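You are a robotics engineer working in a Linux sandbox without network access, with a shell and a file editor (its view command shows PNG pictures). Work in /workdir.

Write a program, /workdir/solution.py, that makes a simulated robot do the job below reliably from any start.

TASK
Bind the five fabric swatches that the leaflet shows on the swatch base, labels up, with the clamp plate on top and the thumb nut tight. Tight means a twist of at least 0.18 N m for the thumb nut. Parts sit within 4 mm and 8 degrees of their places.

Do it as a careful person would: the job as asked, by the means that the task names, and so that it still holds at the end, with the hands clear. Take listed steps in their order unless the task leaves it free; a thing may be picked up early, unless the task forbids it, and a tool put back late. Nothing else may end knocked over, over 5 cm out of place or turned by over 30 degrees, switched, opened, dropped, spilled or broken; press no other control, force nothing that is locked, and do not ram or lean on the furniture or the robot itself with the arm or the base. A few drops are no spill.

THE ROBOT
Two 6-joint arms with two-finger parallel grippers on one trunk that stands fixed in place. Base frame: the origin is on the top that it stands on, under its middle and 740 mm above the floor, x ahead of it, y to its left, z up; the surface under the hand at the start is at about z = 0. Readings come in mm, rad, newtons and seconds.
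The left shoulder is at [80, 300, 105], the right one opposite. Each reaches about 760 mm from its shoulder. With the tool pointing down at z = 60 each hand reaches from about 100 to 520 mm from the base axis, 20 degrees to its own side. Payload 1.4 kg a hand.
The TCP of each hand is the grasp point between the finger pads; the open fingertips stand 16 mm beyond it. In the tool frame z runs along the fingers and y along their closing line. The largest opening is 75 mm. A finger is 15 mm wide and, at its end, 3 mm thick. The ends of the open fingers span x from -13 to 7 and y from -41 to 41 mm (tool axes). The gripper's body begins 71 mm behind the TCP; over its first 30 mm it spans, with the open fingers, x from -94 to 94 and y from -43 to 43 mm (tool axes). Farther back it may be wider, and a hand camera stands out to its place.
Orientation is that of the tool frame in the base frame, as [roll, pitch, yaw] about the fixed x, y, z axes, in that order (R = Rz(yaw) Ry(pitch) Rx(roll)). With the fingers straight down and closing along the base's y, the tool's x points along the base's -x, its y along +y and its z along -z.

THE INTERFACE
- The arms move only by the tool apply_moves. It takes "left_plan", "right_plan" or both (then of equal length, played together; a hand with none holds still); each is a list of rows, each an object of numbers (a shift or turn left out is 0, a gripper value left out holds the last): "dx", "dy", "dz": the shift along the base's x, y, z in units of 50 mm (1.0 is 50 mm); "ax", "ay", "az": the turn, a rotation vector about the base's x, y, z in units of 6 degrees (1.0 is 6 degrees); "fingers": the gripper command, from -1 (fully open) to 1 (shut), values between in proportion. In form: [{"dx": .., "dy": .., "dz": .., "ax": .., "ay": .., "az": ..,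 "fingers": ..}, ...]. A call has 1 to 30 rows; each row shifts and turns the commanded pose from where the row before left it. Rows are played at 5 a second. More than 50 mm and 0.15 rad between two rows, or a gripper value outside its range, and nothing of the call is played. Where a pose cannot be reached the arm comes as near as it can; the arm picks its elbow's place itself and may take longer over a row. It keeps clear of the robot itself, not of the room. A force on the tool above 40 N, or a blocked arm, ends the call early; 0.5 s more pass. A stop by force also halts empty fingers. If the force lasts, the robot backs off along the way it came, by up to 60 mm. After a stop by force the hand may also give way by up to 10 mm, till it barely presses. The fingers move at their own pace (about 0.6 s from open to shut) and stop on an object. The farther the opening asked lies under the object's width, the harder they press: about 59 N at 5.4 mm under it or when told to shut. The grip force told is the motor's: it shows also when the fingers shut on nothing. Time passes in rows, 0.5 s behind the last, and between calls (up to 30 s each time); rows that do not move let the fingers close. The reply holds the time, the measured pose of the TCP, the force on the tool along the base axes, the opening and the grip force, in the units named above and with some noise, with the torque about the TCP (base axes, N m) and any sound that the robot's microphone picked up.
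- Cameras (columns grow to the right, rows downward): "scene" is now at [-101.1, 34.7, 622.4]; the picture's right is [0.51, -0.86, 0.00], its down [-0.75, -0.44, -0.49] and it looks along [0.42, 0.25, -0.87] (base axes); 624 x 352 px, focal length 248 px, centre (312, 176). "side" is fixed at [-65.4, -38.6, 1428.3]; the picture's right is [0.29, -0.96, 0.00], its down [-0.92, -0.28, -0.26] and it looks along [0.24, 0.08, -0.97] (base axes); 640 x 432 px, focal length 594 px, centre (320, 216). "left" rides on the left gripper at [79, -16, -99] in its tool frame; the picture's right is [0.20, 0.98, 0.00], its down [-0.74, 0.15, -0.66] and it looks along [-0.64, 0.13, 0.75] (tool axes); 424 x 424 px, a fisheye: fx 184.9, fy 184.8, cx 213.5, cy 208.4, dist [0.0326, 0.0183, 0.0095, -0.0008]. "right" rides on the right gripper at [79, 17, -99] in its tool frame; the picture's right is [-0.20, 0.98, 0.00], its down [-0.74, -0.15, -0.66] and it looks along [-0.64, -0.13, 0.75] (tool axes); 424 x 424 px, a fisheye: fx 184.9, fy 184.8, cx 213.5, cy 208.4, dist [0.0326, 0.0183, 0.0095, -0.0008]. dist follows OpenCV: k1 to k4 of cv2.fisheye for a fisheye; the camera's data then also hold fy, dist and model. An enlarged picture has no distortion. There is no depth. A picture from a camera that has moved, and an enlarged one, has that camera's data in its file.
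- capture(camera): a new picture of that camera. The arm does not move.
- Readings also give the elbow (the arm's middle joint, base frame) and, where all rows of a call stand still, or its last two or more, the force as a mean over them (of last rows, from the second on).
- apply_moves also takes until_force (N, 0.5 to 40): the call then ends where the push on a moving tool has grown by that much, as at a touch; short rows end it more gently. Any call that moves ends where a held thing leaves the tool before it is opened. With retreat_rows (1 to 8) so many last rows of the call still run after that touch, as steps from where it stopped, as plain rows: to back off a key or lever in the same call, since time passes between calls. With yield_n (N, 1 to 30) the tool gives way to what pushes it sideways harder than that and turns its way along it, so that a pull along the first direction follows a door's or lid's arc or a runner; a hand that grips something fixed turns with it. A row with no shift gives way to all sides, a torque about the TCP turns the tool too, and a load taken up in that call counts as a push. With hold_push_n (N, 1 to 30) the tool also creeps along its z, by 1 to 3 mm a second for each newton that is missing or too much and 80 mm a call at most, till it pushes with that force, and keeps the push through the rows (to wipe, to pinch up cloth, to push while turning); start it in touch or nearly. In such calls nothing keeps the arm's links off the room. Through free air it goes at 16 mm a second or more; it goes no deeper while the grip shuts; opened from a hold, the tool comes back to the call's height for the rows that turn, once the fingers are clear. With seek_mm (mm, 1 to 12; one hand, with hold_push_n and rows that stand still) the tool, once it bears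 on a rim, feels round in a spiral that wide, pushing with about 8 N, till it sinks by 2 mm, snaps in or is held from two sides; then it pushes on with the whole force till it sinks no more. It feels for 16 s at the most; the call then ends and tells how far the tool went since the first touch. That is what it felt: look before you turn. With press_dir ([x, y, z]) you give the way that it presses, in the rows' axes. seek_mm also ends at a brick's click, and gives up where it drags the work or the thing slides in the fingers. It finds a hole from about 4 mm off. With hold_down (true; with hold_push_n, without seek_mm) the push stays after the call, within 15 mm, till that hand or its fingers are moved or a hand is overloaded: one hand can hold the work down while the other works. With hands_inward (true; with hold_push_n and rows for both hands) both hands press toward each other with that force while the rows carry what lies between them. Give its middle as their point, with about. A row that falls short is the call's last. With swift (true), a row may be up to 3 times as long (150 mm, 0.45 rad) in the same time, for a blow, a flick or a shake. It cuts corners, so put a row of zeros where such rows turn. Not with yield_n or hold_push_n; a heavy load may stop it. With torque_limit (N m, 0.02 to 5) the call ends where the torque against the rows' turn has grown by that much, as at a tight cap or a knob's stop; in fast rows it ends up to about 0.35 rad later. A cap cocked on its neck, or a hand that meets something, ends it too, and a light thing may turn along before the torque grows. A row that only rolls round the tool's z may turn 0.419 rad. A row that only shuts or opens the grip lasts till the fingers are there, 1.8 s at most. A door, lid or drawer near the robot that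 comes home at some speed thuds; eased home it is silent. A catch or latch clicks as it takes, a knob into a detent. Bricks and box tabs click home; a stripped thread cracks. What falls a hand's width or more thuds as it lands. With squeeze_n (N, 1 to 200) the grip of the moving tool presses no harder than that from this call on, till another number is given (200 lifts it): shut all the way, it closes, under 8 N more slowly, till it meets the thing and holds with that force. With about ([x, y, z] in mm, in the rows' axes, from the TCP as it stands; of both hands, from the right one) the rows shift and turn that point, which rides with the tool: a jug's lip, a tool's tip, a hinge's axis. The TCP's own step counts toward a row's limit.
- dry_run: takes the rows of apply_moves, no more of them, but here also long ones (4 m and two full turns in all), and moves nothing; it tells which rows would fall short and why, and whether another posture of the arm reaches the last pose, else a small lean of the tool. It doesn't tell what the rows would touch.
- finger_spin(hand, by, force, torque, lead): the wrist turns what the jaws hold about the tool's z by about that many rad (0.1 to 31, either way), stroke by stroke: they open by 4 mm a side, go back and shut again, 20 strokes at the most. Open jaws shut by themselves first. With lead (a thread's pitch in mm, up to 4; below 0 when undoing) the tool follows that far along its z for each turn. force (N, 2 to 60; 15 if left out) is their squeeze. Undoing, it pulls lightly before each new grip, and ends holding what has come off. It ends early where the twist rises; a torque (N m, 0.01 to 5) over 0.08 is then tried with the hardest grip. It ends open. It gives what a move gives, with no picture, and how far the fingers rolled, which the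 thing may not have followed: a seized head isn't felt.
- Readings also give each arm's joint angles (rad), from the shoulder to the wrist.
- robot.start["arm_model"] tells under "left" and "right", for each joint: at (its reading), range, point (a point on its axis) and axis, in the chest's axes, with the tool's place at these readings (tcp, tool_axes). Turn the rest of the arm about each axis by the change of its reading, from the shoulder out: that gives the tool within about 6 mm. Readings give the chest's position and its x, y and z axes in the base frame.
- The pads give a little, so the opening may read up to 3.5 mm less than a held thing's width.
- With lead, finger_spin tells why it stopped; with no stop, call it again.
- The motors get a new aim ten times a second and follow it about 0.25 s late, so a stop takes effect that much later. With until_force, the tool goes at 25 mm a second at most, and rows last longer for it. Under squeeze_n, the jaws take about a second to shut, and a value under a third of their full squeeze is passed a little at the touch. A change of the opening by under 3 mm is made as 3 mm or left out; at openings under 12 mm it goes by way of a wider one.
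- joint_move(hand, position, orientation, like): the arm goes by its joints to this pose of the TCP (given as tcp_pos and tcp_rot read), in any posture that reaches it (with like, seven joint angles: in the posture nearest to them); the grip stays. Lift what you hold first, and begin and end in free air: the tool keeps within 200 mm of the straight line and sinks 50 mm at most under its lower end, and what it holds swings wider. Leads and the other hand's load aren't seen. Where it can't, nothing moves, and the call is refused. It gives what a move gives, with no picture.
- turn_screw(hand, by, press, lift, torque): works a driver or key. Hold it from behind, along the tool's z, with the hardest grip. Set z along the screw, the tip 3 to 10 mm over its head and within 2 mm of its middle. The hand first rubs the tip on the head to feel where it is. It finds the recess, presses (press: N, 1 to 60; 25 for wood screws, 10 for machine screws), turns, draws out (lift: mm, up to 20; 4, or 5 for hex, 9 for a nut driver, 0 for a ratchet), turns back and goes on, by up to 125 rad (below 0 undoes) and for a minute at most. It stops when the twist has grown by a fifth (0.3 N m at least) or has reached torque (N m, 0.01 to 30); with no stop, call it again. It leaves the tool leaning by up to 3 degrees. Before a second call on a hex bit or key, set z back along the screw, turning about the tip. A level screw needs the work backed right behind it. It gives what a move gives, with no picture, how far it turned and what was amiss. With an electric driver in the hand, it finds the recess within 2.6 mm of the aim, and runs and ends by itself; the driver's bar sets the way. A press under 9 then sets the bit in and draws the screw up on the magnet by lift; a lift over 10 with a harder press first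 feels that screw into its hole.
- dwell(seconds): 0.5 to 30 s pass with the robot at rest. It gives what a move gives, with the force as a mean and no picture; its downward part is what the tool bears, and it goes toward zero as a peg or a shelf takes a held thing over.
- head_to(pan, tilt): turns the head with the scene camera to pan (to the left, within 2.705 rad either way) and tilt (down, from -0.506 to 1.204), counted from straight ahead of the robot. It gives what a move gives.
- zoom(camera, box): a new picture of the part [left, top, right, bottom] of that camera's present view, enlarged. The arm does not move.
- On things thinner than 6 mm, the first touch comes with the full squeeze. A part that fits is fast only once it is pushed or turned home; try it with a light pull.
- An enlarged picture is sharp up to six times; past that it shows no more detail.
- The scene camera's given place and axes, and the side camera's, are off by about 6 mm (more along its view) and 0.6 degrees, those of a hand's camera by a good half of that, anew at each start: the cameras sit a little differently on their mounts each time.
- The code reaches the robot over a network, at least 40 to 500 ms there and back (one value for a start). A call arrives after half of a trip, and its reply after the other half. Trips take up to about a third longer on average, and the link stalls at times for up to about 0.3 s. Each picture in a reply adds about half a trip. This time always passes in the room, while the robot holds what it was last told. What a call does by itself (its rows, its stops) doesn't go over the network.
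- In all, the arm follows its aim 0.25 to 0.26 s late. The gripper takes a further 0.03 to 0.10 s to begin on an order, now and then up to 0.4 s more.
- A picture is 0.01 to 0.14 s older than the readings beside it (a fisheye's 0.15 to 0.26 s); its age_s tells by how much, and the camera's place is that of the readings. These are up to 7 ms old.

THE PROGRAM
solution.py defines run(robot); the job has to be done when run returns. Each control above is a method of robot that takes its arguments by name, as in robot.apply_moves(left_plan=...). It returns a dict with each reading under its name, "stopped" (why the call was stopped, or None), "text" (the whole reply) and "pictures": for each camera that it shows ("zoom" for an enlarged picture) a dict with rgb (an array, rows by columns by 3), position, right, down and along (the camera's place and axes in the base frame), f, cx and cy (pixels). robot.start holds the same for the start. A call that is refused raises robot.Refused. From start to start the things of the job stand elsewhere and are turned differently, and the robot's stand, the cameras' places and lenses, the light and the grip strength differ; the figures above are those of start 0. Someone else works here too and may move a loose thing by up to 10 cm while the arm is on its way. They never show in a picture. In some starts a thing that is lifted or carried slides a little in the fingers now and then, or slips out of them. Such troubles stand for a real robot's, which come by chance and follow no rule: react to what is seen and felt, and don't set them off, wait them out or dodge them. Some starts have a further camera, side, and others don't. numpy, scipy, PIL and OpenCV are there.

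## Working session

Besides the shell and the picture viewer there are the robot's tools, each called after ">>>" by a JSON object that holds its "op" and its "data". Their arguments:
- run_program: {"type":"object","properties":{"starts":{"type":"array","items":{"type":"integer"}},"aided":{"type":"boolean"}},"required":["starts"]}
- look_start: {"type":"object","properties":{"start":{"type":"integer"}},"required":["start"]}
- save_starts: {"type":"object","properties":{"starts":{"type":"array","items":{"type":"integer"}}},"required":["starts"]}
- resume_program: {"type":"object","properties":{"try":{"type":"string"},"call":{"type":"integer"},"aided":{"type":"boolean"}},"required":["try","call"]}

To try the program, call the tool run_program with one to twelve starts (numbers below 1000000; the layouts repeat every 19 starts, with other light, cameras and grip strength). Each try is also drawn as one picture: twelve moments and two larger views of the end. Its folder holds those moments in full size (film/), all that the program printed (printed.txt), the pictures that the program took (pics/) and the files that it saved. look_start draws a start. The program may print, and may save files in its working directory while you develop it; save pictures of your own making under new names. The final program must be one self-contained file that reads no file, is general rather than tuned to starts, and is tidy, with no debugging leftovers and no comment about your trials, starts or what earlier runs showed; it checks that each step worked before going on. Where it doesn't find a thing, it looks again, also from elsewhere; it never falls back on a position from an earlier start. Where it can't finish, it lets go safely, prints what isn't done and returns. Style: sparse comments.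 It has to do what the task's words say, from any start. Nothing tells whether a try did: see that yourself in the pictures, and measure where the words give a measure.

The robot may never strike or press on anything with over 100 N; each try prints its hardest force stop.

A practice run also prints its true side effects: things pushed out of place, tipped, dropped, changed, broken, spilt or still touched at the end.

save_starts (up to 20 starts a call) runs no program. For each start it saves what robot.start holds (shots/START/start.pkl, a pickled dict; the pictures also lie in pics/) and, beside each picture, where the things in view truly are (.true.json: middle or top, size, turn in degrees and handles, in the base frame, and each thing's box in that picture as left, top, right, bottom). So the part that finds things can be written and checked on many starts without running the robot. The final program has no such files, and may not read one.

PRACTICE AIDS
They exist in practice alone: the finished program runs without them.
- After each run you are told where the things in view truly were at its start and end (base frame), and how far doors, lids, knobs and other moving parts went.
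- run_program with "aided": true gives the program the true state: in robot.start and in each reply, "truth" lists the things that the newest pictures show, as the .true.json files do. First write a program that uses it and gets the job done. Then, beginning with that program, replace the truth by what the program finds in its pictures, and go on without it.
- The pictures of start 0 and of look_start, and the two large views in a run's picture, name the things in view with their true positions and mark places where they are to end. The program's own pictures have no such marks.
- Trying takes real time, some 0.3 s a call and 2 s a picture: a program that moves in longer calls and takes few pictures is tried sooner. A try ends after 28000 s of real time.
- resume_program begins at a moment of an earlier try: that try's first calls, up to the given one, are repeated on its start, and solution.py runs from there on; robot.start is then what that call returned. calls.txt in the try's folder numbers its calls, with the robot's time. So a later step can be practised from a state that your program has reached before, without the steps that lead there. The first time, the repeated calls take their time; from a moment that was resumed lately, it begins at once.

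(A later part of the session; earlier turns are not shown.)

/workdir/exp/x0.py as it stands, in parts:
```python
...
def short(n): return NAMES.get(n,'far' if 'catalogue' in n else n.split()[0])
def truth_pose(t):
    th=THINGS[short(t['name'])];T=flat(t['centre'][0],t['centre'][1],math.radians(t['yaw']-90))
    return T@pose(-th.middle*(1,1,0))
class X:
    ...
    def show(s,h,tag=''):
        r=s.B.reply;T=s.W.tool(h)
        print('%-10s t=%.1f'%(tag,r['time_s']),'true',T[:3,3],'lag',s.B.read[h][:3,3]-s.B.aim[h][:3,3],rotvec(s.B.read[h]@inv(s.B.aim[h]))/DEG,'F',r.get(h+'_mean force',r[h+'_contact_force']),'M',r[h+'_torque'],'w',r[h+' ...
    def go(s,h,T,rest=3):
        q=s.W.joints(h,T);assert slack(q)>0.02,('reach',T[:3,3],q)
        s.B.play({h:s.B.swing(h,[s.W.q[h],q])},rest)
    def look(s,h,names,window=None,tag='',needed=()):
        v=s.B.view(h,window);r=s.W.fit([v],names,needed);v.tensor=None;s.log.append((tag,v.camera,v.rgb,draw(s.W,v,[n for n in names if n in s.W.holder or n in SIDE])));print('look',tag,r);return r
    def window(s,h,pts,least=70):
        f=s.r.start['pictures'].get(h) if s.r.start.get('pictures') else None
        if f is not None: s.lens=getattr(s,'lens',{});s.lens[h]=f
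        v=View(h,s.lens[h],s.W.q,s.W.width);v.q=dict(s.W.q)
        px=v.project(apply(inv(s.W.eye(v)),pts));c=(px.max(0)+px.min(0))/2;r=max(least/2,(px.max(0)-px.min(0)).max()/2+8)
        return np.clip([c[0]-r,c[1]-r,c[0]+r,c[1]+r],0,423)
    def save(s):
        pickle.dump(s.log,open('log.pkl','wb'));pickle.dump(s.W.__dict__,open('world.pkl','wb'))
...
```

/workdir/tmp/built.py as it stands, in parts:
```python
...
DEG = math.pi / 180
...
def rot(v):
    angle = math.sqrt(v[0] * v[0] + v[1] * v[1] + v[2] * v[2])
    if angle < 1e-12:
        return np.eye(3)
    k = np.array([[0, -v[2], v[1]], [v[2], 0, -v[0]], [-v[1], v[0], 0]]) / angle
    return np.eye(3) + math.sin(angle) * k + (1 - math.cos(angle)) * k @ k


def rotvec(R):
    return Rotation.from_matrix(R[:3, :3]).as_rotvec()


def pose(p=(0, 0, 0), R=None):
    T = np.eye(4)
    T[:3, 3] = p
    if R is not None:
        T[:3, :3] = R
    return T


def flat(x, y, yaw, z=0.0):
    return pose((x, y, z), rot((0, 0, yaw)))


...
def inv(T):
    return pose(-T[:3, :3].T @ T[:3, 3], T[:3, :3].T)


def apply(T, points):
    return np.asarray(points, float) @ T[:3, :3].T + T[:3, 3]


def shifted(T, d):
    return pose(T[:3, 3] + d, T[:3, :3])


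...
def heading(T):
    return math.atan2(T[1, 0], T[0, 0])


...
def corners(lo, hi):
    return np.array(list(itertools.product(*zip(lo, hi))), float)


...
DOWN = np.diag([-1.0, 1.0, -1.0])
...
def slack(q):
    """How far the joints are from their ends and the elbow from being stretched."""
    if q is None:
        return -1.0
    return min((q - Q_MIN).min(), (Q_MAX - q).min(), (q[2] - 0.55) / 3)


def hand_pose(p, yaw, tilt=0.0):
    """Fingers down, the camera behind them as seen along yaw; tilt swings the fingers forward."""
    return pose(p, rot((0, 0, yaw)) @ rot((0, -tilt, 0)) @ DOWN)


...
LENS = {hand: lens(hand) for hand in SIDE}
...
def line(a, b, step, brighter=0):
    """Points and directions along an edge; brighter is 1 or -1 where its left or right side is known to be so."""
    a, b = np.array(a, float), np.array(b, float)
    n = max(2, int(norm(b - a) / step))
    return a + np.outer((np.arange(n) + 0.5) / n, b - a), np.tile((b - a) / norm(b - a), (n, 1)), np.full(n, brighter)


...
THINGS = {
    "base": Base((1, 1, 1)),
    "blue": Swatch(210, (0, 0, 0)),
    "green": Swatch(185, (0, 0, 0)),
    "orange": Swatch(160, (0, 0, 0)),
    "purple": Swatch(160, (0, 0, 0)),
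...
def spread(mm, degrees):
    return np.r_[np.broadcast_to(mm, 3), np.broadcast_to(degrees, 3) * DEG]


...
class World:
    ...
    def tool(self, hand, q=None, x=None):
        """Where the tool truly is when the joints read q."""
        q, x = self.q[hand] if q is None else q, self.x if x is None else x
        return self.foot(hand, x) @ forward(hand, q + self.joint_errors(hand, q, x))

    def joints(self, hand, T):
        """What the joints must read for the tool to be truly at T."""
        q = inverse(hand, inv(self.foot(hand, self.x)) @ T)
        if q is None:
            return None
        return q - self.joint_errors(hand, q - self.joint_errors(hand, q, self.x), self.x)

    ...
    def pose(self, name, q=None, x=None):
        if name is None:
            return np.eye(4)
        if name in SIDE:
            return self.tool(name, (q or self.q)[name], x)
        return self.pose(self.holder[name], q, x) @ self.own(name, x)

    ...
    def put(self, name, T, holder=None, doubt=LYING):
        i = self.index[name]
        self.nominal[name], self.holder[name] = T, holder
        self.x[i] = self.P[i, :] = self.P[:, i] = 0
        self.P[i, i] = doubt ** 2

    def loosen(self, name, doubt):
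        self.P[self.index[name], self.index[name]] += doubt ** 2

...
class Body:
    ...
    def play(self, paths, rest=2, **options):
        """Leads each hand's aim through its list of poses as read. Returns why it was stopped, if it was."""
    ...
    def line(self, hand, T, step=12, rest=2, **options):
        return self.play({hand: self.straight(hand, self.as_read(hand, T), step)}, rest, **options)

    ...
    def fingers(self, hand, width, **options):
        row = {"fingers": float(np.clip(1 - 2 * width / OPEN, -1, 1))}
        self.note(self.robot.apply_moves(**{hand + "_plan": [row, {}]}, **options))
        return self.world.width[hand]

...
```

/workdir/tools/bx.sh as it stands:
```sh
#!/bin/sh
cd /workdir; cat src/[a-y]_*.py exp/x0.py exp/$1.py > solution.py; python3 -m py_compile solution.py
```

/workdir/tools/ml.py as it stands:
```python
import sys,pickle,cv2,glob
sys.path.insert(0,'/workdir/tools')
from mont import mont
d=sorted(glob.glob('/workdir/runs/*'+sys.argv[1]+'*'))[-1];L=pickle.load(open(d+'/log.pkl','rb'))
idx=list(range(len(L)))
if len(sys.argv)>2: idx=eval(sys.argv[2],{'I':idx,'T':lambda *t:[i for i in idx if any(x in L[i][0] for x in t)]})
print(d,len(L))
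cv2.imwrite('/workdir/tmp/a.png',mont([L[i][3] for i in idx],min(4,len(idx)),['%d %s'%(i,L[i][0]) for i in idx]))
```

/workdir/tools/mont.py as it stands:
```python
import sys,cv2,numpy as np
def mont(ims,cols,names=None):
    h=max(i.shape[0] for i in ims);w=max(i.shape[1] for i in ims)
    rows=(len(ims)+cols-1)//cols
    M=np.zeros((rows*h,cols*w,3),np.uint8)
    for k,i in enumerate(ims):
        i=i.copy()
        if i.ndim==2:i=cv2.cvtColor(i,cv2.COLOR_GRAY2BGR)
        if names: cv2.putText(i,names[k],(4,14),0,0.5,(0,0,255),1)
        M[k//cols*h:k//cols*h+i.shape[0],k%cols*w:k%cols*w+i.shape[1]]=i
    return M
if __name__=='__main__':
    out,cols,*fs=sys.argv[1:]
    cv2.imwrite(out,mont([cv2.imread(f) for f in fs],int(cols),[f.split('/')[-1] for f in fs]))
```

```bash
cd /workdir; cat >> exp/x0.py <<'E'
def pick(s,h,name,gx,ds=(0,math.pi),z=17):
    W,B=s.W,s.B;P=W.pose(name)
    G=max((hand_pose((gx,0,z),d) for d in ds),key=lambda G:slack(W.joints(h,P@G)))
    s.go(h,shifted(P@G,(0,0,55)));s.look(h,THINGS,None,'hover');P=W.pose(name)
    B.line(h,shifted(P@G,(0,0,20)));s.look(h,[name],s.window(h,apply(P,corners((-20,-28,0),(min(60,THINGS[name].hi[0]),28,10)))),'low');P=W.pose(name)
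    B.line(h,shifted(P@G,(0,0,6)));B.line(h,shifted(P@G,(0,0,-1)),step=2,rest=3);s.show(h,'down')
    B.fingers(h,0);s.show(h,'grip')
    own=inv(W.tool(h))@W.pose(name);own[1,3]=0
    W.put(name,own,h,spread((1.5,1,1.5),(2,2,2)))
    B.line(h,shifted(P@G,(0,0,50)),step=6);s.show(h,'lifted')
def rel(s,name):
    T=inv(s.W.pose('base'))@s.W.pose(name);return 'rel %s %s'%(T[:3,3],rotvec(T)/DEG)
def goal(s,h,name,d): return s.W.pose('base')@pose(d)@inv(s.W.own(name))
E
cat > exp/x3.py <<'E'
def run(robot):
    s=X(robot);W,B=s.W,s.B
    try: body(s,W,B)
    finally: s.save()
def body(s,W,B):
    h,name='left','cream'
    s.look(h,[h],[135,150,295,220],'tips');s.look(h,THINGS,None,'v0')
    pick(s,h,name,15,(math.pi,))
    side=np.sign(apply(inv(W.own(name)),LENS[h][:3,3])[1]);print('side',side)
    s.go(h,shifted(W.tool(h),(0,0,55)))
    for d in ((15,-55*side,100),(-10,-48*side,96)):
        s.go(h,goal(s,h,name,d));s.look(h,THINGS,None,'side')
        s.look(h,['base',name],s.window(h,np.vstack([apply(W.pose('base'),corners((-35,-10,16),(40,10,86))),apply(W.pose(name),corners((-20,-28,0),(40,28,10)))])),'sidezoom');print(rel(s,name))
    for off in ((0,0),(1.5,0),(0,2),(-2.5,0),(2.5,2.5)):
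        print('--- offset',off)
        B.line(h,goal(s,h,name,(*off,96)),step=8);B.line(h,goal(s,h,name,(*off,89)),step=3,rest=4);s.show(h,'above');print(rel(s,name))
        if off==(0,0): s.look(h,['base',name],None,'above');s.look(h,['base',name],s.window(h,apply(W.pose(name),corners((-20,-28,0),(40,28,10)))),'abovezoom');print(rel(s,name))
        for z in (85,82,79,75,71,67):
            stop=B.line(h,goal(s,h,name,(*off,z)),step=1,rest=1);s.show(h,'z%d'%z);print(rel(s,name))
            if B.read[h][2,3]-B.aim[h][2,3]>4.5 or stop: break
        s.look(h,[name],s.window(h,apply(W.pose(name),corners((-20,-28,0),(40,28,10)))),'in',needed=['x'])
        if z>80:
            B.line(h,shifted(W.tool(h),(0,0,1)),step=3,rest=2);s.show(h,'eased')
            B.play({h:[]},rest=10,hold_push_n=8,seek_mm=5);s.show(h,'seek');print(rel(s,name));print(B.reply['text'].split('\n')[-1])
        B.line(h,shifted(W.tool(h),(0,0,96-W.pose(name)[2,3])),step=3);s.show(h,'out')
        W.loosen(name,spread(.5,1));W.loosen('base',spread((1,1,0),(0,0,.5)))
        s.go(h,goal(s,h,name,d))
        s.look(h,['base',name],s.window(h,np.vstack([apply(W.pose('base'),corners((-35,-10,16),(40,10,86))),apply(W.pose(name),corners((-20,-28,0),(40,28,10)))])),'sidezoom');print('base',W.pose('base')[:2,3],'own',W.own(name)[:3,3])
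E
tools/bx.sh x3
```

```text
(no output)
```

>>> {"op": "run_program", "data": {"starts": [23], "aided": true}}

```text
start 23: the program ran to its end; ended at 131 s after 76 calls; force stops 0; side effects: none; picture: runs/011_start23/film.png
truly, at the start (base frame, mm): swatch base middle [265.0, 152.0, 44.0], turned -94.0 degrees; blue swatch middle [179.0, -141.0, 5.0], turned 14.0 degrees; green swatch middle [469.0, 316.0, 5.0], turned -170.0 degrees; orange swatch middle [372.0, 509.0, 5.0], turned -80.0 degrees; brown swatch middle [461.0, 126.0, 5.0], turned 168.0 degrees; cream swatch middle [306.0, 394.0, 5.0], turned -121.0 degrees; clamp plate middle [488.0, -99.0, 5.0], turned -15.0 degrees; thumb nut middle [218.0, 53.0, 7.0], turned 169.0 degrees; pink catalogue middle [404.0, -355.0, 9.0], turned -93.0 degrees; leaflet middle [650.0, 160.0, 133.0], turned -93.0 degrees; purple swatch middle [354.0, -20.0, 5.0], turned 90.0 degrees; grey swatch middle [354.0, 600.0, 5.0], turned 90.0 degrees
truly, at the end (base frame, mm): swatch base middle [265.0, 152.0, 44.0], turned -94.0 degrees; blue swatch middle [179.0, -141.0, 5.0], turned 14.0 degrees; green swatch middle [469.0, 316.0, 5.0], turned -170.0 degrees; orange swatch middle [372.0, 509.0, 5.0], turned -80.0 degrees; brown swatch middle [461.0, 126.0, 5.0], turned 168.0 degrees; cream swatch middle [217.0, 410.0, 5.0], turned -121.0 degrees; clamp plate middle [488.0, -99.0, 5.0], turned -15.0 degrees; thumb nut middle [218.0, 53.0, 7.0], turned 169.0 degrees; pink catalogue middle [404.0, -355.0, 9.0], turned -93.0 degrees; purple swatch middle [354.0, -20.0, 5.0], turned 90.0 degrees; leaflet middle [650.0, 160.0, 133.0], turned -93.0 degrees; grey swatch middle [354.0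, 600.0, 5.0], turned 90.0 degrees
 0.09, -0.06] w 0.0 43.6 
rel [-2.35 -0.31 84.37] [ 0.26 -0.34 -0.48]
z79        t=98.5 true [345.28 148.47  98.39] lag [-0.09  0.93  2.49] [-0.25  0.37 -0.42] F [0.9, -1.0, 2.3] M [-0.03, 0.07, -0.06] w 0.0 43.6 
rel [-2.25 -0.74 81.37] [ 0.26 -0.34 -0.43]
z75        t=100.3 true [344.6  148.47  96.16] lag [-0.76  0.96  4.28] [-0.13  0.6  -0.48] F [0.4, -0.7, 7.0] M [-0.03, -0.12, -0.06] w 0.0 43.7 
rel [-1.49 -0.72 79.07] [ 0.15 -0.57 -0.48]
z71        t=102.2 true [341.81 149.58  92.88] lag [-3.52  2.08  5.08] [-0.05  1.17 -0.42] F [4.2, -2.2, 10.2] M [0.02, -0.17, -0.03] w 0.0 43.1 
rel [ 1.53 -1.68 75.65] [ 0.12 -1.15 -0.43]
look in {'cream': False}
out        t=105.9 true [343.49 148.84 113.58] lag [ 1.62 -0.72  0.32] [-0.23 -0.17  0.01] F [-3.01, 1.91, -2.53] M [-0.03, -0.08, -0.01] w 0.0 43.9 
look sidezoom {'base': True, 'cream': False}
base [357.47 146.62] own [-14.94   0.    16.93]
--- offset (2.5, 2.5)
above      t=113.4 true [339.96 145.97 108.89] lag [0.07 0.73 2.99] [-0.27  0.42 -0.39] F [0.8, 0.17, 2.15] M [-0.02, 0.08, -0.05] w 0.0 43.7 
rel [ 2.6   1.95 91.86] [ 0.28 -0.38 -0.4 ]
z85        t=115.2 true [340.2  145.09 105.01] lag [ 0.3  -0.14  3.09] [-0.39  0.3  -0.38] F [0.8, 0.6, 1.9] M [0.0, 0.07, -0.04] w 0.0 43.4 
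rel [ 2.27  2.84 88.01] [ 0.39 -0.27 -0.4 ]
z82        t=117.0 true [339.42 145.92 101.38] lag [-0.47  0.68  2.49] [-0.27  0.53 -0.27] F [1.2, -0.8, 2.4] M [-0.01, 0.06, -0.1] w 0.0 43.3 
rel [ 3.17  2.01 84.32] [ 0.29 -0.5  -0.29]
z79        t=118.7 true [340.05 145.84  98.59] lag [0.16 0.6  2.69] [-0.27  0.42 -0.27] F [0.1, 0.9, 2.5] M [0.0, 0.05, -0.02] w 0.0 43.3 
rel [ 2.5   2.05 81.56] [ 0.29 -0.39 -0.28]
z75        t=120.5 true [340.38 145.46  95.41] lag [0.49 0.22 3.49] [-0.39  0.31 -0.27] F [-0.9, 0.7, 2.1] M [0.0, 0.04, -0.05] w 0.0 43.7 
rel [ 2.11  2.43 78.41] [ 0.4  -0.27 -0.29]
z71        t=122.4 true [339.61 145.58  91.27] lag [-0.28  0.35  3.38] [-0.27  0.53 -0.39] F [1.8, -0.6, 3.4] M [0.0, -0.05, -0.01] w 0.0 43.4 
rel [ 2.96  2.36 74.21] [ 0.29 -0.5  -0.4 ]
z67        t=124.3 true [337.52 145.88  88.62] lag [-2.34  0.67  4.78] [-0.2   0.93 -0.39] F [3.4, -0.5, 8.5] M [0.01, -0.15, -0.04] w 0.0 43.1 
rel [ 5.19  2.18 71.45] [ 0.25 -0.9  -0.4 ]
look in {'cream': False}
out        t=128.2 true [339.48 145.91 113.13] lag [ 1.89  0.05 -0.07] [-0.18 -0.23  0.12] F [-2.01, 0.69, -2.61] M [-0.05, -0.03, 0.06] w 0.0 43.6 
look sidezoom {'base': True, 'cream': False}
base [357.49 146.63] own [-14.94   0.    16.93]
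```

```bash
cd /workdir; head -7 runs/011_start23/printed.txt | cut -c1-200; python3 - <<'E'
p='exp/x0.py';s=open(p).read()
s=s.replace('''s.look(h,THINGS,None,'hover');P=W.pose(name)
    B.line(h,shifted(P@G,(0,0,20)))''','''r=s.look(h,THINGS,None,'hover');P=W.pose(name)
    if not r.get(name):
        t=[t for t in s.r.capture(camera=h)['truth'] if short(t['name'])==name][0];print('moved',t['centre']);W.put(name,truth_pose(t),None,spread((2,2,.02),(.02,.02,1)));return pick(s,h,name,gx,ds,z)
    B.line(h,shifted(P@G,(0,0,20)))''')
s=s.replace("s.show(h,'lifted')\n","s.show(h,'lifted');assert W.width[h]>15\n")
open(p,'w').write(s)
E
tools/bx.sh x3
```

```text
look tips {'left': True}
look v0 {'base': True, 'green': True, 'orange': True, 'purple': True, 'brown': True, 'cream': True, 'grey': True}
look hover {'green': True, 'orange': True, 'cream': True, 'grey': True}
look low {'cream': False}
down       t=10.7 true [322.51 381.9   17.47] lag [-0.32 -1.63  1.49] [-0.5   0.1   0.55] F [-0.28, -0.47, 2.34] M [-0.08, 0.04, 0.03] w 75.0 0.0 
grip       t=12.8 true [322.01 381.99  16.94] lag [-0.82 -1.53  0.99] [-0.42  0.25  0.61] F [-1.57, -0.66, 1.69] M [-0.05, 0.03, 0.09] w 0.0 43.7 
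lifted     t=15.8 true [323.83 381.93  65.92] lag [ 0.96 -1.59 -1.08] [-0.4   0.05  0.49] F [1.74, 0.16, -2.46] M [-0.08, -0.08, 0.02] w 0.0 43.2 
```

>>> {"op": "run_program", "data": {"starts": [23], "aided": true}}

```text
start 23: the program ran to its end; ended at 126 s after 70 calls; force stops 0; side effects: sw oat is still touched; picture: runs/012_start23/film.png
truly, at the start (base frame, mm): swatch base middle [265.0, 152.0, 44.0], turned -94.0 degrees; blue swatch middle [179.0, -141.0, 5.0], turned 14.0 degrees; green swatch middle [469.0, 316.0, 5.0], turned -170.0 degrees; orange swatch middle [372.0, 509.0, 5.0], turned -80.0 degrees; brown swatch middle [461.0, 126.0, 5.0], turned 168.0 degrees; cream swatch middle [306.0, 394.0, 5.0], turned -121.0 degrees; clamp plate middle [488.0, -99.0, 5.0], turned -15.0 degrees; thumb nut middle [218.0, 53.0, 7.0], turned 169.0 degrees; pink catalogue middle [404.0, -355.0, 9.0], turned -93.0 degrees; leaflet middle [650.0, 160.0, 133.0], turned -93.0 degrees; purple swatch middle [354.0, -20.0, 5.0], turned 90.0 degrees; grey swatch middle [354.0, 600.0, 5.0], turned 90.0 degrees
truly, at the end (base frame, mm): swatch base middle [265.0, 152.0, 44.0], turned -94.0 degrees; blue swatch middle [179.0, -141.0, 5.0], turned 14.0 degrees; green swatch middle [469.0, 316.0, 5.0], turned -170.0 degrees; orange swatch middle [372.0, 509.0, 5.0], turned -80.0 degrees; brown swatch middle [461.0, 126.0, 5.0], turned 168.0 degrees; cream swatch middle [336.0, 196.0, 99.0], turned -93.0 degrees; clamp plate middle [488.0, -99.0, 5.0], turned -15.0 degrees; thumb nut middle [218.0, 53.0, 7.0], turned 169.0 degrees; pink catalogue middle [404.0, -355.0, 9.0], turned -93.0 degrees; purple swatch middle [354.0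, -20.0, 5.0], turned 90.0 degrees; leaflet middle [650.0, 160.0, 133.0], turned -93.0 degrees; grey swatch middle [354.0, 600.0, 5.0], turned 90.0 degrees
3  0.01 77.  ] [1.51 0.97 0.37]
stopped in row 10 (left hand): it sank and bears again, or is held from two sides; the commanded pose is now the measured one
out        t=92.2 true [342.45 148.52 109.91] lag [-0.04 -0.37 -2.79] [ 0.   -0.   -0.11] F [-1.09, 0.47, -2.66] M [-0.09, -0.03, 0.04] w 55.2 56.8 
look sidezoom {'base': True, 'cream': True}
base [357.63 147.13] own [-14.45  -0.41  17.03]
--- offset (-2.5, 0)
above      t=99.4 true [343.8  149.23 105.45] lag [-1.85  1.11 -0.44] [-0.06  0.56 -0.45] F [0.68, 0.38, 1.34] M [-0.01, 0.08, -0.05] w 55.1 56.6 
rel [-0.43 -0.85 88.35] [ 0.08 -0.54 -0.46]
z85        t=101.2 true [344.62 148.74 103.59] lag [-1.02  0.62  1.66] [-0.18  0.33 -0.39] F [6.2, -2.3, 9.0] M [-0.04, -0.19, -0.05] w 55.1 56.6 
rel [-1.35 -0.4  86.54] [ 0.19 -0.31 -0.4 ]
z82        t=102.8 true [344.53 149.25 103.23] lag [-1.09  1.13  4.26] [-0.31  0.05 -0.45] F [4.3, -1.7, 13.6] M [-0.03, -0.19, -0.05] w 55.1 56.2 
rel [-1.32 -0.85 86.26] [ 0.29 -0.02 -0.46]
z79        t=104.5 true [344.34 149.35 102.75] lag [-1.27  1.24  6.76] [-0.42 -0.06 -0.33] F [4.0, -0.7, 17.2] M [-0.1, -0.3, -0.06] w 55.1 56.5 
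rel [-1.16 -0.94 85.82] [ 0.4   0.1  -0.35]
look in {'cream': True}
out        t=107.5 true [344.96 149.01 110.71] lag [ 0.62 -0.33 -2.24] [-0.01 -0.17 -0.06] F [-1.6, 0.63, -2.19] M [-0.08, -0.03, 0.02] w 55.1 56.8 
look sidezoom {'base': True, 'cream': True}
base [357.6  146.75] own [-14.44  -0.43  16.98]
--- offset (2.5, 2.5)
above      t=114.8 true [338.85 146.5  107.13] lag [-1.63  0.95  1.23] [-0.13  0.3  -0.47] F [0.68, 0.38, 2.08] M [-0.02, 0.07, -0.05] w 55.1 56.1 
rel [ 4.28  1.82 90.13] [ 0.14 -0.28 -0.48]
z85        t=116.7 true [338.97 146.51 103.43] lag [-1.51  0.97  1.53] [-0.13  0.3  -0.47] F [0.4, -0.5, 4.1] M [-0.05, -0.03, -0.05] w 55.1 56.2 
rel [ 4.15  1.79 86.43] [ 0.14 -0.28 -0.48]
z82        t=118.4 true [338.58 146.41 102.84] lag [-1.88  0.89  3.93] [-0.19  0.19 -0.47] F [5.2, -1.3, 13.3] M [-0.07, -0.23, -0.05] w 55.1 56.3 
rel [ 4.5   1.94 85.87] [ 0.19 -0.17 -0.48]
z79        t=120.1 true [338.59 146.41 102.38] lag [-1.86  0.9   6.43] [-0.31 -0.04 -0.46] F [-1.4, 1.8, 14.6] M [-0.03, -0.44, -0.07] w 55.1 56.0 
rel [ 4.43  1.97 85.47] [ 0.3   0.07 -0.47]
look in {'cream': True}
out        t=123.0 true [339.23 146.85 110.75] lag [ 0.63  0.45 -2.17] [-0.   -0.06  0.06] F [1.83, -0.34, -1.1] M [0.0, 0.02, 0.05] w 55.1 55.8 
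look sidezoom {'base': True, 'cream': True}
base [357.77 147.33] own [-14.47  -0.37  16.97]
```

```bash
cd /workdir; sed -n '3,62p' runs/012_start23/printed.txt | cut -c1-175 | sed 's/true \[[^]]*\]//; s/  */ /g'; python3 tools/ml.py 012_ 'I[4:12]'
```

```text
look hover {'green': True, 'orange': True, 'cream': True, 'grey': True}
look low {'cream': True}
down t=10.6 lag [-0.31 -1.43 2.19] [-0.44 0.01 0.49] F [-0.22, -0.66, 2.33] M [-0.07, 0.04, 0.04] w 75.0 0.0 
grip t=12.6 lag [-0.61 -1.63 1.69] [-0.41 0.06 0.37] F [-1.59, -0.95, 3.47] M [-0.04, -0.12, 0.02] w 55.2 56.9 
lifted t=15.6 lag [ 0.83 -2.09 -1.47] [-0.44 0.01 0.32] F [0.85, 0.08, -3.27] M [-0.09, -0.08, 0.01] w 55.2 56.8 
side 1.0
look side {'base': True, 'green': True, 'orange': True, 'purple': True, 'brown': True, 'cream': True, 'nut': True}
look sidezoom {'base': True, 'cream': True}
rel [ 13.91 -54.15 101.16] [ 0.67 -0.07 -1.07]
look side {'base': True, 'green': True, 'orange': True, 'purple': True, 'brown': True, 'cream': True, 'plate': True}
look sidezoom {'base': True, 'cream': True}
rel [-11.39 -47.35 97.63] [ 0.55 0.22 -0.45]
--- offset (0, 0)
above t=29.3 lag [-1.07 -0.17 2.06] [-0.58 0.22 -0.42] F [0.85, 0.4, 1.85] M [-0.05, 0.06, -0.04] w 55.2 57.1 
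rel [ 1.11 0.51 91.02] [ 0.57 -0.17 -0.44]
look above {'cream': True}
look abovezoom {'cream': True}
rel [ 1.17 0.59 91.03] [ 0.64 -0.19 -0.48]
z85 t=32.5 lag [-1.08 -0.62 2.07] [-0.64 0.24 -0.45] F [1.0, -0.4, 2.2] M [0.0, 0.04, -0.08] w 55.2 57.0 
rel [ 1.1 0.99 87.03] [ 0.64 -0.19 -0.48]
z82 t=34.1 lag [-0.55 -0.52 2.57] [-0.64 0.13 -0.39] F [0.2, 0.0, 1.8] M [-0.04, 0.09, -0.06] w 55.2 57.2 
rel [ 0.55 0.84 84.57] [ 0.64 -0.08 -0.42]
z79 t=35.7 lag [-0.82 -0.72 1.97] [-0.64 0.13 -0.45] F [0.9, 1.4, 2.3] M [-0.04, 0.06, -0.07] w 55.2 56.6 
rel [ 0.8 1.08 80.97] [ 0.64 -0.08 -0.48]
z75 t=37.6 lag [-0.78 0.08 1.87] [-0.53 0.24 -0.34] F [0.7, 0.6, 2.8] M [-0.03, 0.03, -0.03] w 55.2 56.7 
rel [ 0.85 0.2 76.82] [ 0.53 -0.2 -0.36]
z71 t=39.5 lag [-0.85 -0.51 1.77] [-0.58 0.24 -0.45] F [-0.3, 0.0, 2.2] M [-0.06, 0.09, -0.06] w 55.2 57.2 
rel [ 0.87 0.85 72.72] [ 0.58 -0.19 -0.48]
z67 t=41.3 lag [-0.21 -1.01 2.47] [-0.64 0.13 -0.39] F [-0.7, 0.3, 2.9] M [-0.03, 0.05, -0.05] w 55.2 56.7 
rel [ 0.17 1.31 69.47] [ 0.64 -0.08 -0.42]
look in {'cream': True}
out t=45.1 lag [ 1.04 -0.41 -0.82] [ 0. -0. -0.11] F [-1.9, 1.07, -2.65] M [-0.04, -0.03, -0.01] w 55.2 56.9 
look sidezoom {'base': True, 'cream': True}
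base [358.37 146.43] own [-14.44 -0.45 17.06]
--- offset (1.5, 0)
above t=52.5 lag [-0.84 0.18 2.38] [-0.38 0.22 -0.45] F [1.59, 0.07, 2.03] M [-0.07, 0.07, -0.04] w 55.2 57.1 
rel [ 2.41 0.1 91.33] [ 0.37 -0.18 -0.46]
z85 t=54.3 lag [-0.7 -0.01 2.38] [-0.38 0.16 -0.45] F [1.3, 0.7, 2.0] M [-0.01, 0.1, -0.06] w 55.2 56.7 
rel [ 2.25 0.29 87.35] [ 0.37 -0.12 -0.46]
z82 t=56.0 lag [-0.68 -0.21 2.78] [-0.38 0.16 -0.45] F [1.0, 0.7, 1.6] M [0.02, 0.09, -0.04] w 55.2 56.6 
rel [ 2.21 0.48 84.75] [ 0.37 -0.13 -0.46]
z79 t=57.7 lag [-0.36 -0.3 2.58] [-0.38 0.05 -0.45] F [1.1, 1.6, 2.3] M [0.01, 0.1, -0.08] w 55.2 56.7 
rel [ 1.85 0.55 81.59] [ 0.37 -0.01 -0.46]
z75 t=59.5 lag [-0.72 -0.29 2.68] [-0.38 0.05 -0.45] F [-0.6, 0.8, 1.8] M [-0.04, 0.05, -0.06] w 55.2 56.9 
rel [ 2.22 0.57 77.69] [ 0.37 -0.01 -0.46]
z71 t=61.4 lag [-0.59 -0.28 5.38] [-0.38 -0.07 -0.45] F [5.0, -0.2, 12.7] M [-0.05, -0.24, -0.05] w 55.2 56.6 
rel [ 2.07 0.56 76.43] [ 0.37 0.1 -0.46]
look in {'cream': True}
out t=65.0 lag [ 1.34 -0.34 -1.12] [-0.06 -0.11 0. ] F [-0.04, 0.21, -3.31] M [-0.02, -0.05, 0.0] w 55.2 56.7 
look sidezoom {'base': True, 'cream': True}
base [358.39 147.35] own [-14.44 -0.44 17.07]
--- offset (0, 2)
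above t=72.3 lag [0.36 0.93 3.67] [-0.15 0.21 -0.33] F [-0.23, 1.07, 2.17] M [0.01, 0.06, -0.08] w 55.2 56.4 
rel [-0.24 1.18 92.61] [ 0.15 -0.19 -0.34]
z85 t=74.2 lag [0.69 1.14 2.67] [-0.15 0.21 -0.22] F [0.1, 0.8, 2.9] M [0.0, 0.07, -0.09] w 55.2 56.4 
rel [-0.57 0.9 87.61] [ 0.16 -0.19 -0.22]
z82 t=75.8 lag [0.62 0.65 4.57] [-0.16 0.15 -0.33] F [5.6, -0.7, 9.5] M [0.0, -0.13, -0.04] w 55.2 56.2 
rel [-0.52 1.44 86.53] [ 0.15 -0.13 -0.34]
look in {'cream': True}
eased t=78.0 lag [ 1.79 -0.2 1.1 ] [-0.24 -0.4 0.12] F [-6.3, 2.67, -2.54] M [-0.01, -0.07, 0.0] w 55.2 56.4 
/workdir/runs/012_start23 20
```

View /workdir/tmp/a.png

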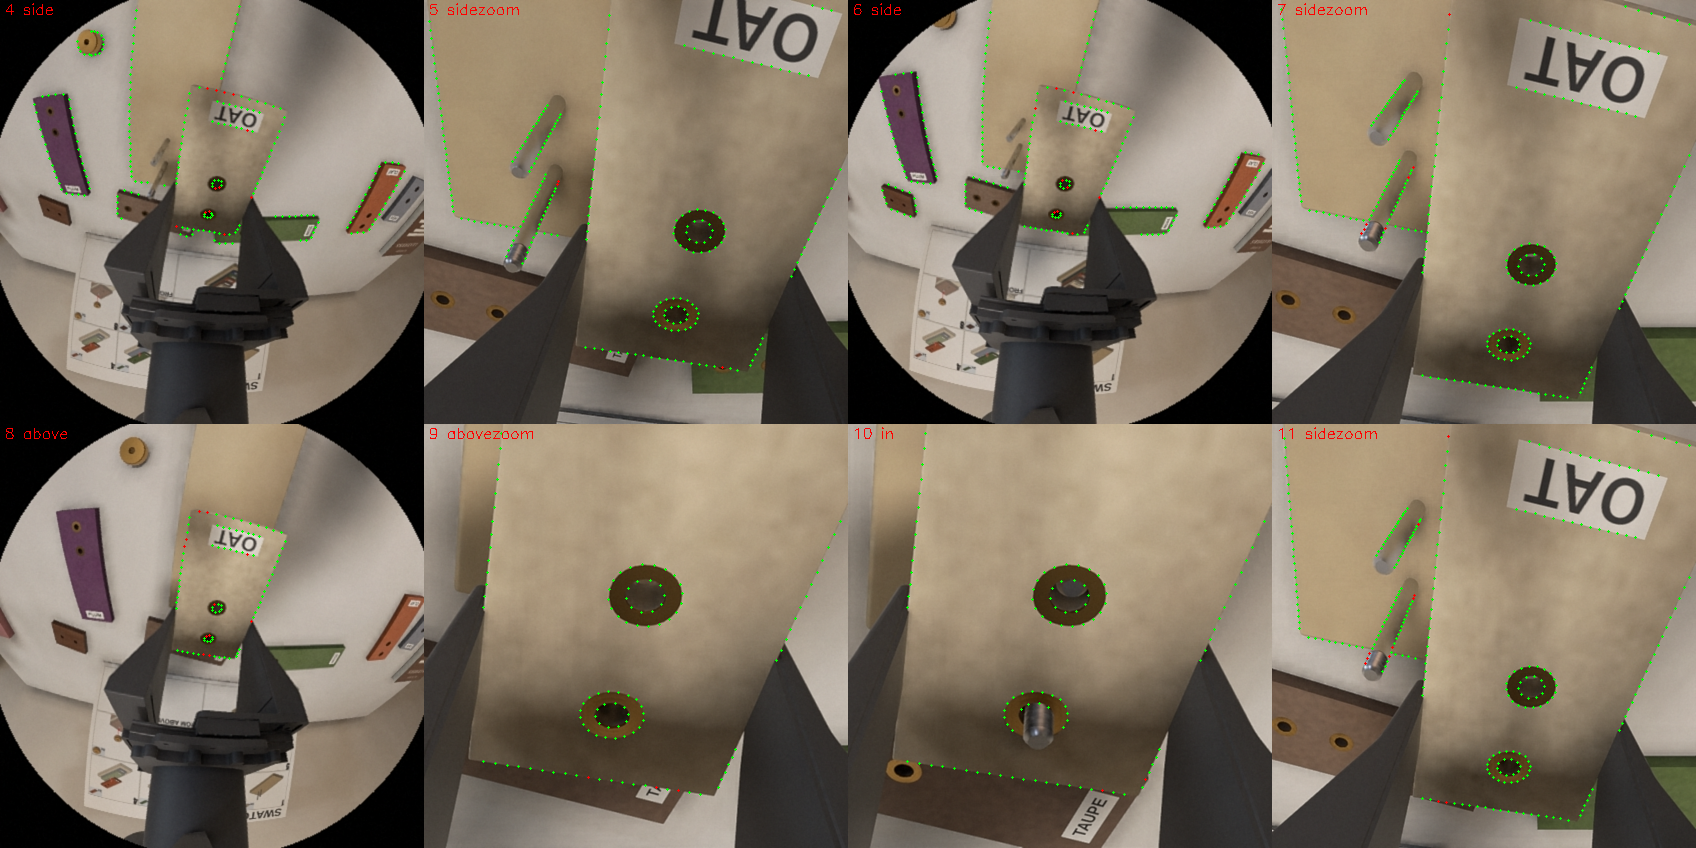

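```bash
cd /workdir; sed -n '62,66p' runs/012_start23/printed.txt | cut -c1-400; cat > exp/x4.py <<'E'
def run(robot):
    s=X(robot);W,B=s.W,s.B
    try: body(s,W,B)
    finally: s.save()
def side_look(s,h,name):
    W,B=s.W,s.B;side=np.sign(apply(inv(W.own(name)),LENS[h][:3,3])[1])
    s.go(h,goal(s,h,name,(-10,-48*side,96)));W.loosen(name,spread(.3,.5));W.loosen('base',spread((1,1,0),(0,0,.5)))
    r=s.look(h,['base',name],s.window(h,np.vstack([apply(W.pose('base'),corners((-35,-10,16),(40,10,86))),apply(W.pose(name),corners((-20,-28,0),(40,28,10)))])),'sidezoom');print('base',W.pose('base')[:2,3],heading(W.pose('base'))/DEG,'own',W.own(name)[:3,3]);assert all(r.values())
def body(s,W,B):
    h,name='left','cream'
    s.look(h,[h],[135,150,295,220],'tips');s.look(h,THINGS,None,'v0')
    pick(s,h,name,15,(math.pi,))
    s.go(h,shifted(W.tool(h),(0,0,55)))
    for off in ((3,0),(-2.5,0),(0,3),(-2,-2.5),(4,3),(0,0)):
        side_look(s,h,name)
        print('--- offset',off)
        B.line(h,goal(s,h,name,(*off,96)),step=8,rest=0);B.line(h,goal(s,h,name,(*off,81)),step=1.5,rest=1);s.show(h,'above');print(rel(s,name))
        for k in range(4):
            z=W.pose(name)[2,3]
            if z>84.5 or 74.5<z<78:
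                t=B.reply['time_s'];B.play({h:[]},rest=2,hold_push_n=8,seek_mm=5 if z>80 else 2);s.show(h,'seek');print(rel(s,name),'%.1fs'%(B.reply['time_s']-t));print([l for l in B.reply['text'].split('\n') if 'touch' in l or 'seek' in l]);B.aim[h]=B.read[h]
            elif z>74.5:
                B.line(h,shifted(W.tool(h),(0,0,70-z)),step=1.5,rest=1);s.show(h,'on');print(rel(s,name))
            else: break
        if off==(0,0): break
        B.line(h,shifted(W.tool(h),(0,0,96-W.pose(name)[2,3])),step=4);s.show(h,'out')
    T=inv(W.pose('base'))@W.pose(name)
    for z in (50,30,18,14,11):
        B.line(h,goal(s,h,name,(*T[:2,3],z)),step=3,rest=1);s.show(h,'z%d'%z);print(rel(s,name))
    B.fingers(h,66);s.show(h,'open');W.put(name,pose((0,0,16)),'base',spread((1,1,.1),(.1,.1,2)))
    B.line(h,shifted(W.tool(h),(0,0,85)));s.look(h,['base',name],s.window(h,apply(W.pose('base'),corners((-35,-47,16),(90,47,86)))),'after');print(rel(s,name))
    name='nut';B.fingers(h,75);P=W.pose(name);W.put(name,flat(P[0,3],P[1,3],-1.0),None,spread((2,2,.02),.02))
    pick(s,h,name,0,(0,),z=19);s.go(h,shifted(W.tool(h),(0,0,55)))
    s.look(h,[name],s.window(h,apply(W.pose(name),corners((-20,-20,0),(20,20,14)))),'nut');print(W.own(name)[:3,3],rotvec(W.own(name)@DOWN)/DEG)
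    def ng(d): return pose(apply(W.pose('base'),d),rot((0,0,-.4)))@inv(W.own(name))
    for d in ((50,0,96),(0,-30,96),(0,0,92)):
        s.go(h,ng(d));s.look(h,['base',name,'cream'],s.window(h,np.vstack([apply(W.pose('base'),corners((-35,-10,16),(40,10,86))),apply(W.pose(name),corners((-13,-13,0),(13,13,14)))])),'nutside');print(rel(s,name))
    B.line(h,ng((0,0,80)),step=1.5,rest=1);s.show(h,'on');print(rel(s,name))
    s.look(h,[name],s.window(h,apply(W.pose(name),corners((-20,-20,-10),(20,20,14)))),'nut',['x'])
    B.play({h:[]},rest=2,hold_push_n=6,seek_mm=4);s.show(h,'seek');print(rel(s,name));B.aim[h]=B.read[h]
    s.look(h,[name],s.window(h,apply(W.pose(name),corners((-20,-20,-10),(20,20,14)))),'nut',['x'])
E
tools/bx.sh x4
```

```text
eased      t=78.0 true [346.15 146.92 105.76] lag [ 1.79 -0.2   1.1 ] [-0.24 -0.4   0.12] F [-6.3, 2.67, -2.54] M [-0.01, -0.07, 0.0] w 55.2 56.4 
seek       t=89.5 true [342.48 148.89  93.71] lag [0. 0. 0.] [0. 0. 0.] F [0.74, -0.05, 9.29] M [0.01, -0.16, 0.02] w 55.2 56.5 stopped in row 10 (left hand): it sank and bears again, or is held from two sides; the commanded pose is now the measured one
rel [ 1.13  0.01 77.  ] [1.51 0.97 0.37]
stopped in row 10 (left hand): it sank and bears again, or is held from two sides; the commanded pose is now the measured one
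out        t=92.2 true [342.45 148.52 109.91] lag [-0.04 -0.37 -2.79] [ 0.   -0.   -0.11] F [-1.09, 0.47, -2.66] M [-0.09, -0.03, 0.04] w 55.2 56.8 
```

>>> {"op": "run_program", "data": {"starts": [23], "aided": true}}

```text
start 23: the program crashed; ended at 406 s after 83 calls; force stops 6, the hardest at 48 N; side effects: sw nut is still touched; picture: runs/013_start23/film.png
truly, at the start (base frame, mm): swatch base middle [265.0, 152.0, 44.0], turned -94.0 degrees; blue swatch middle [179.0, -141.0, 5.0], turned 14.0 degrees; green swatch middle [469.0, 316.0, 5.0], turned -170.0 degrees; orange swatch middle [372.0, 509.0, 5.0], turned -80.0 degrees; brown swatch middle [461.0, 126.0, 5.0], turned 168.0 degrees; cream swatch middle [306.0, 394.0, 5.0], turned -121.0 degrees; clamp plate middle [488.0, -99.0, 5.0], turned -15.0 degrees; thumb nut middle [218.0, 53.0, 7.0], turned 169.0 degrees; pink catalogue middle [404.0, -355.0, 9.0], turned -93.0 degrees; leaflet middle [650.0, 160.0, 133.0], turned -93.0 degrees; purple swatch middle [354.0, -20.0, 5.0], turned 90.0 degrees; grey swatch middle [354.0, 600.0, 5.0], turned 90.0 degrees
truly, at the end (base frame, mm): swatch base middle [265.0, 152.0, 44.0], turned -94.0 degrees; blue swatch middle [179.0, -141.0, 5.0], turned 14.0 degrees; green swatch middle [469.0, 316.0, 5.0], turned -170.0 degrees; orange swatch middle [372.0, 509.0, 5.0], turned -80.0 degrees; brown swatch middle [461.0, 126.0, 5.0], turned 168.0 degrees; cream swatch middle [270.0, 140.0, 23.0], turned -114.0 degrees; clamp plate middle [488.0, -99.0, 5.0], turned -15.0 degrees; thumb nut middle [219.0, 49.0, 98.0], turned 168.0 degrees; pink catalogue middle [404.0, -355.0, 9.0], turned -93.0 degrees; purple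 swatch middle [354.0, -20.0, 5.0], turned 90.0 degrees; leaflet middle [650.0, 160.0, 133.0], turned -93.0 degrees
manded pose is now the measured one
rel [-10.59   1.78  85.64] [ 1.96  5.16 -0.18]
z14        t=380.7 true [352.11 146.09 100.62] lag [0. 0. 0.] [0. 0. 0.] F [-0.7, 2.1, 14.3] M [0.01, -0.21, 0.0] w 55.0 55.0 stopped in row 8 (left hand): the force on the tool passed its limit at 46 N (the readings are from after the stop); the commanded pose is now the measured one
rel [-9.83  1.86 85.35] [ 2.25  4.89 -0.06]
z11        t=383.1 true [351.62 146.01 100.53] lag [0. 0. 0.] [0. 0. 0.] F [-1.6, 1.6, 14.8] M [-0.02, -0.23, 0.0] w 55.0 55.3 stopped in row 8 (left hand): the force on the tool passed its limit at 48 N (the readings are from after the stop); the commanded pose is now the measured one
rel [-9.31  2.01 85.23] [2.54 4.78 0.12]
open       t=384.5 true [349.22 147.05  95.89] lag [-2.4  1.  -4.5] [ 0.38  0.96 -0.  ] F [-0.66, 1.02, 4.35] M [-0.03, 0.02, -0.02] w 66.0 0.1 
look after {'base': False, 'cream': False}
rel [-0.  0. 16.] [0. 0. 0.]
look hover {'base': True, 'blue': True, 'green': True, 'purple': True, 'brown': True, 'cream': False, 'nut': True}
look low {'nut': True}
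down       t=398.5 true [211.47  57.41  15.83] lag [0. 0. 0.] [0. 0. 0.] F [0.1, 0.5, 15.0] M [-0.23, -0.13, -0.04] w 74.8 0.0 stopped in row 4 (left hand): the force on the tool passed its limit at 44 N (the readings are from after the stop); the commanded pose is now the measured one
grip       t=400.3 true [210.87  58.42  16.  ] lag [-0.6  1.   0.2] [0.2  0.21 0.12] F [0.56, -0.56, 14.4] M [-0.17, -0.13, 0.0] w 24.3 57.0 
lifted     t=403.4 true [215.39  54.68  61.47] lag [-2.78  1.03 -7.37] [0.82 0.96 0.45] F [-0.12, -1.35, -3.21] M [0.0, 0.02, 0.07] w 24.3 56.6 
look nut {'nut': True}
Traceback (most recent call last):
  File "solution.py", line 840, in run
    try: body(s,W,B)
         ~~~~^^^^^^^
  File "solution.py", line 871, in body
    s.look(h,[name],s.window(h,apply(W.pose(name),corners((-20,-20,0),(20,20,14)))),'nut');print(W.own(name)[:3,3],rotvec(W.own(name)@DOWN)/DEG)
                                                                                                                          ~~~~~~~~~~~^~~~~
ValueError: matmul: Input operand 1 has a mismatch in its core dimension 0, with gufunc signature (n?,k),(k,m?)->(n?,m?) (size 3 is different from 4)
```

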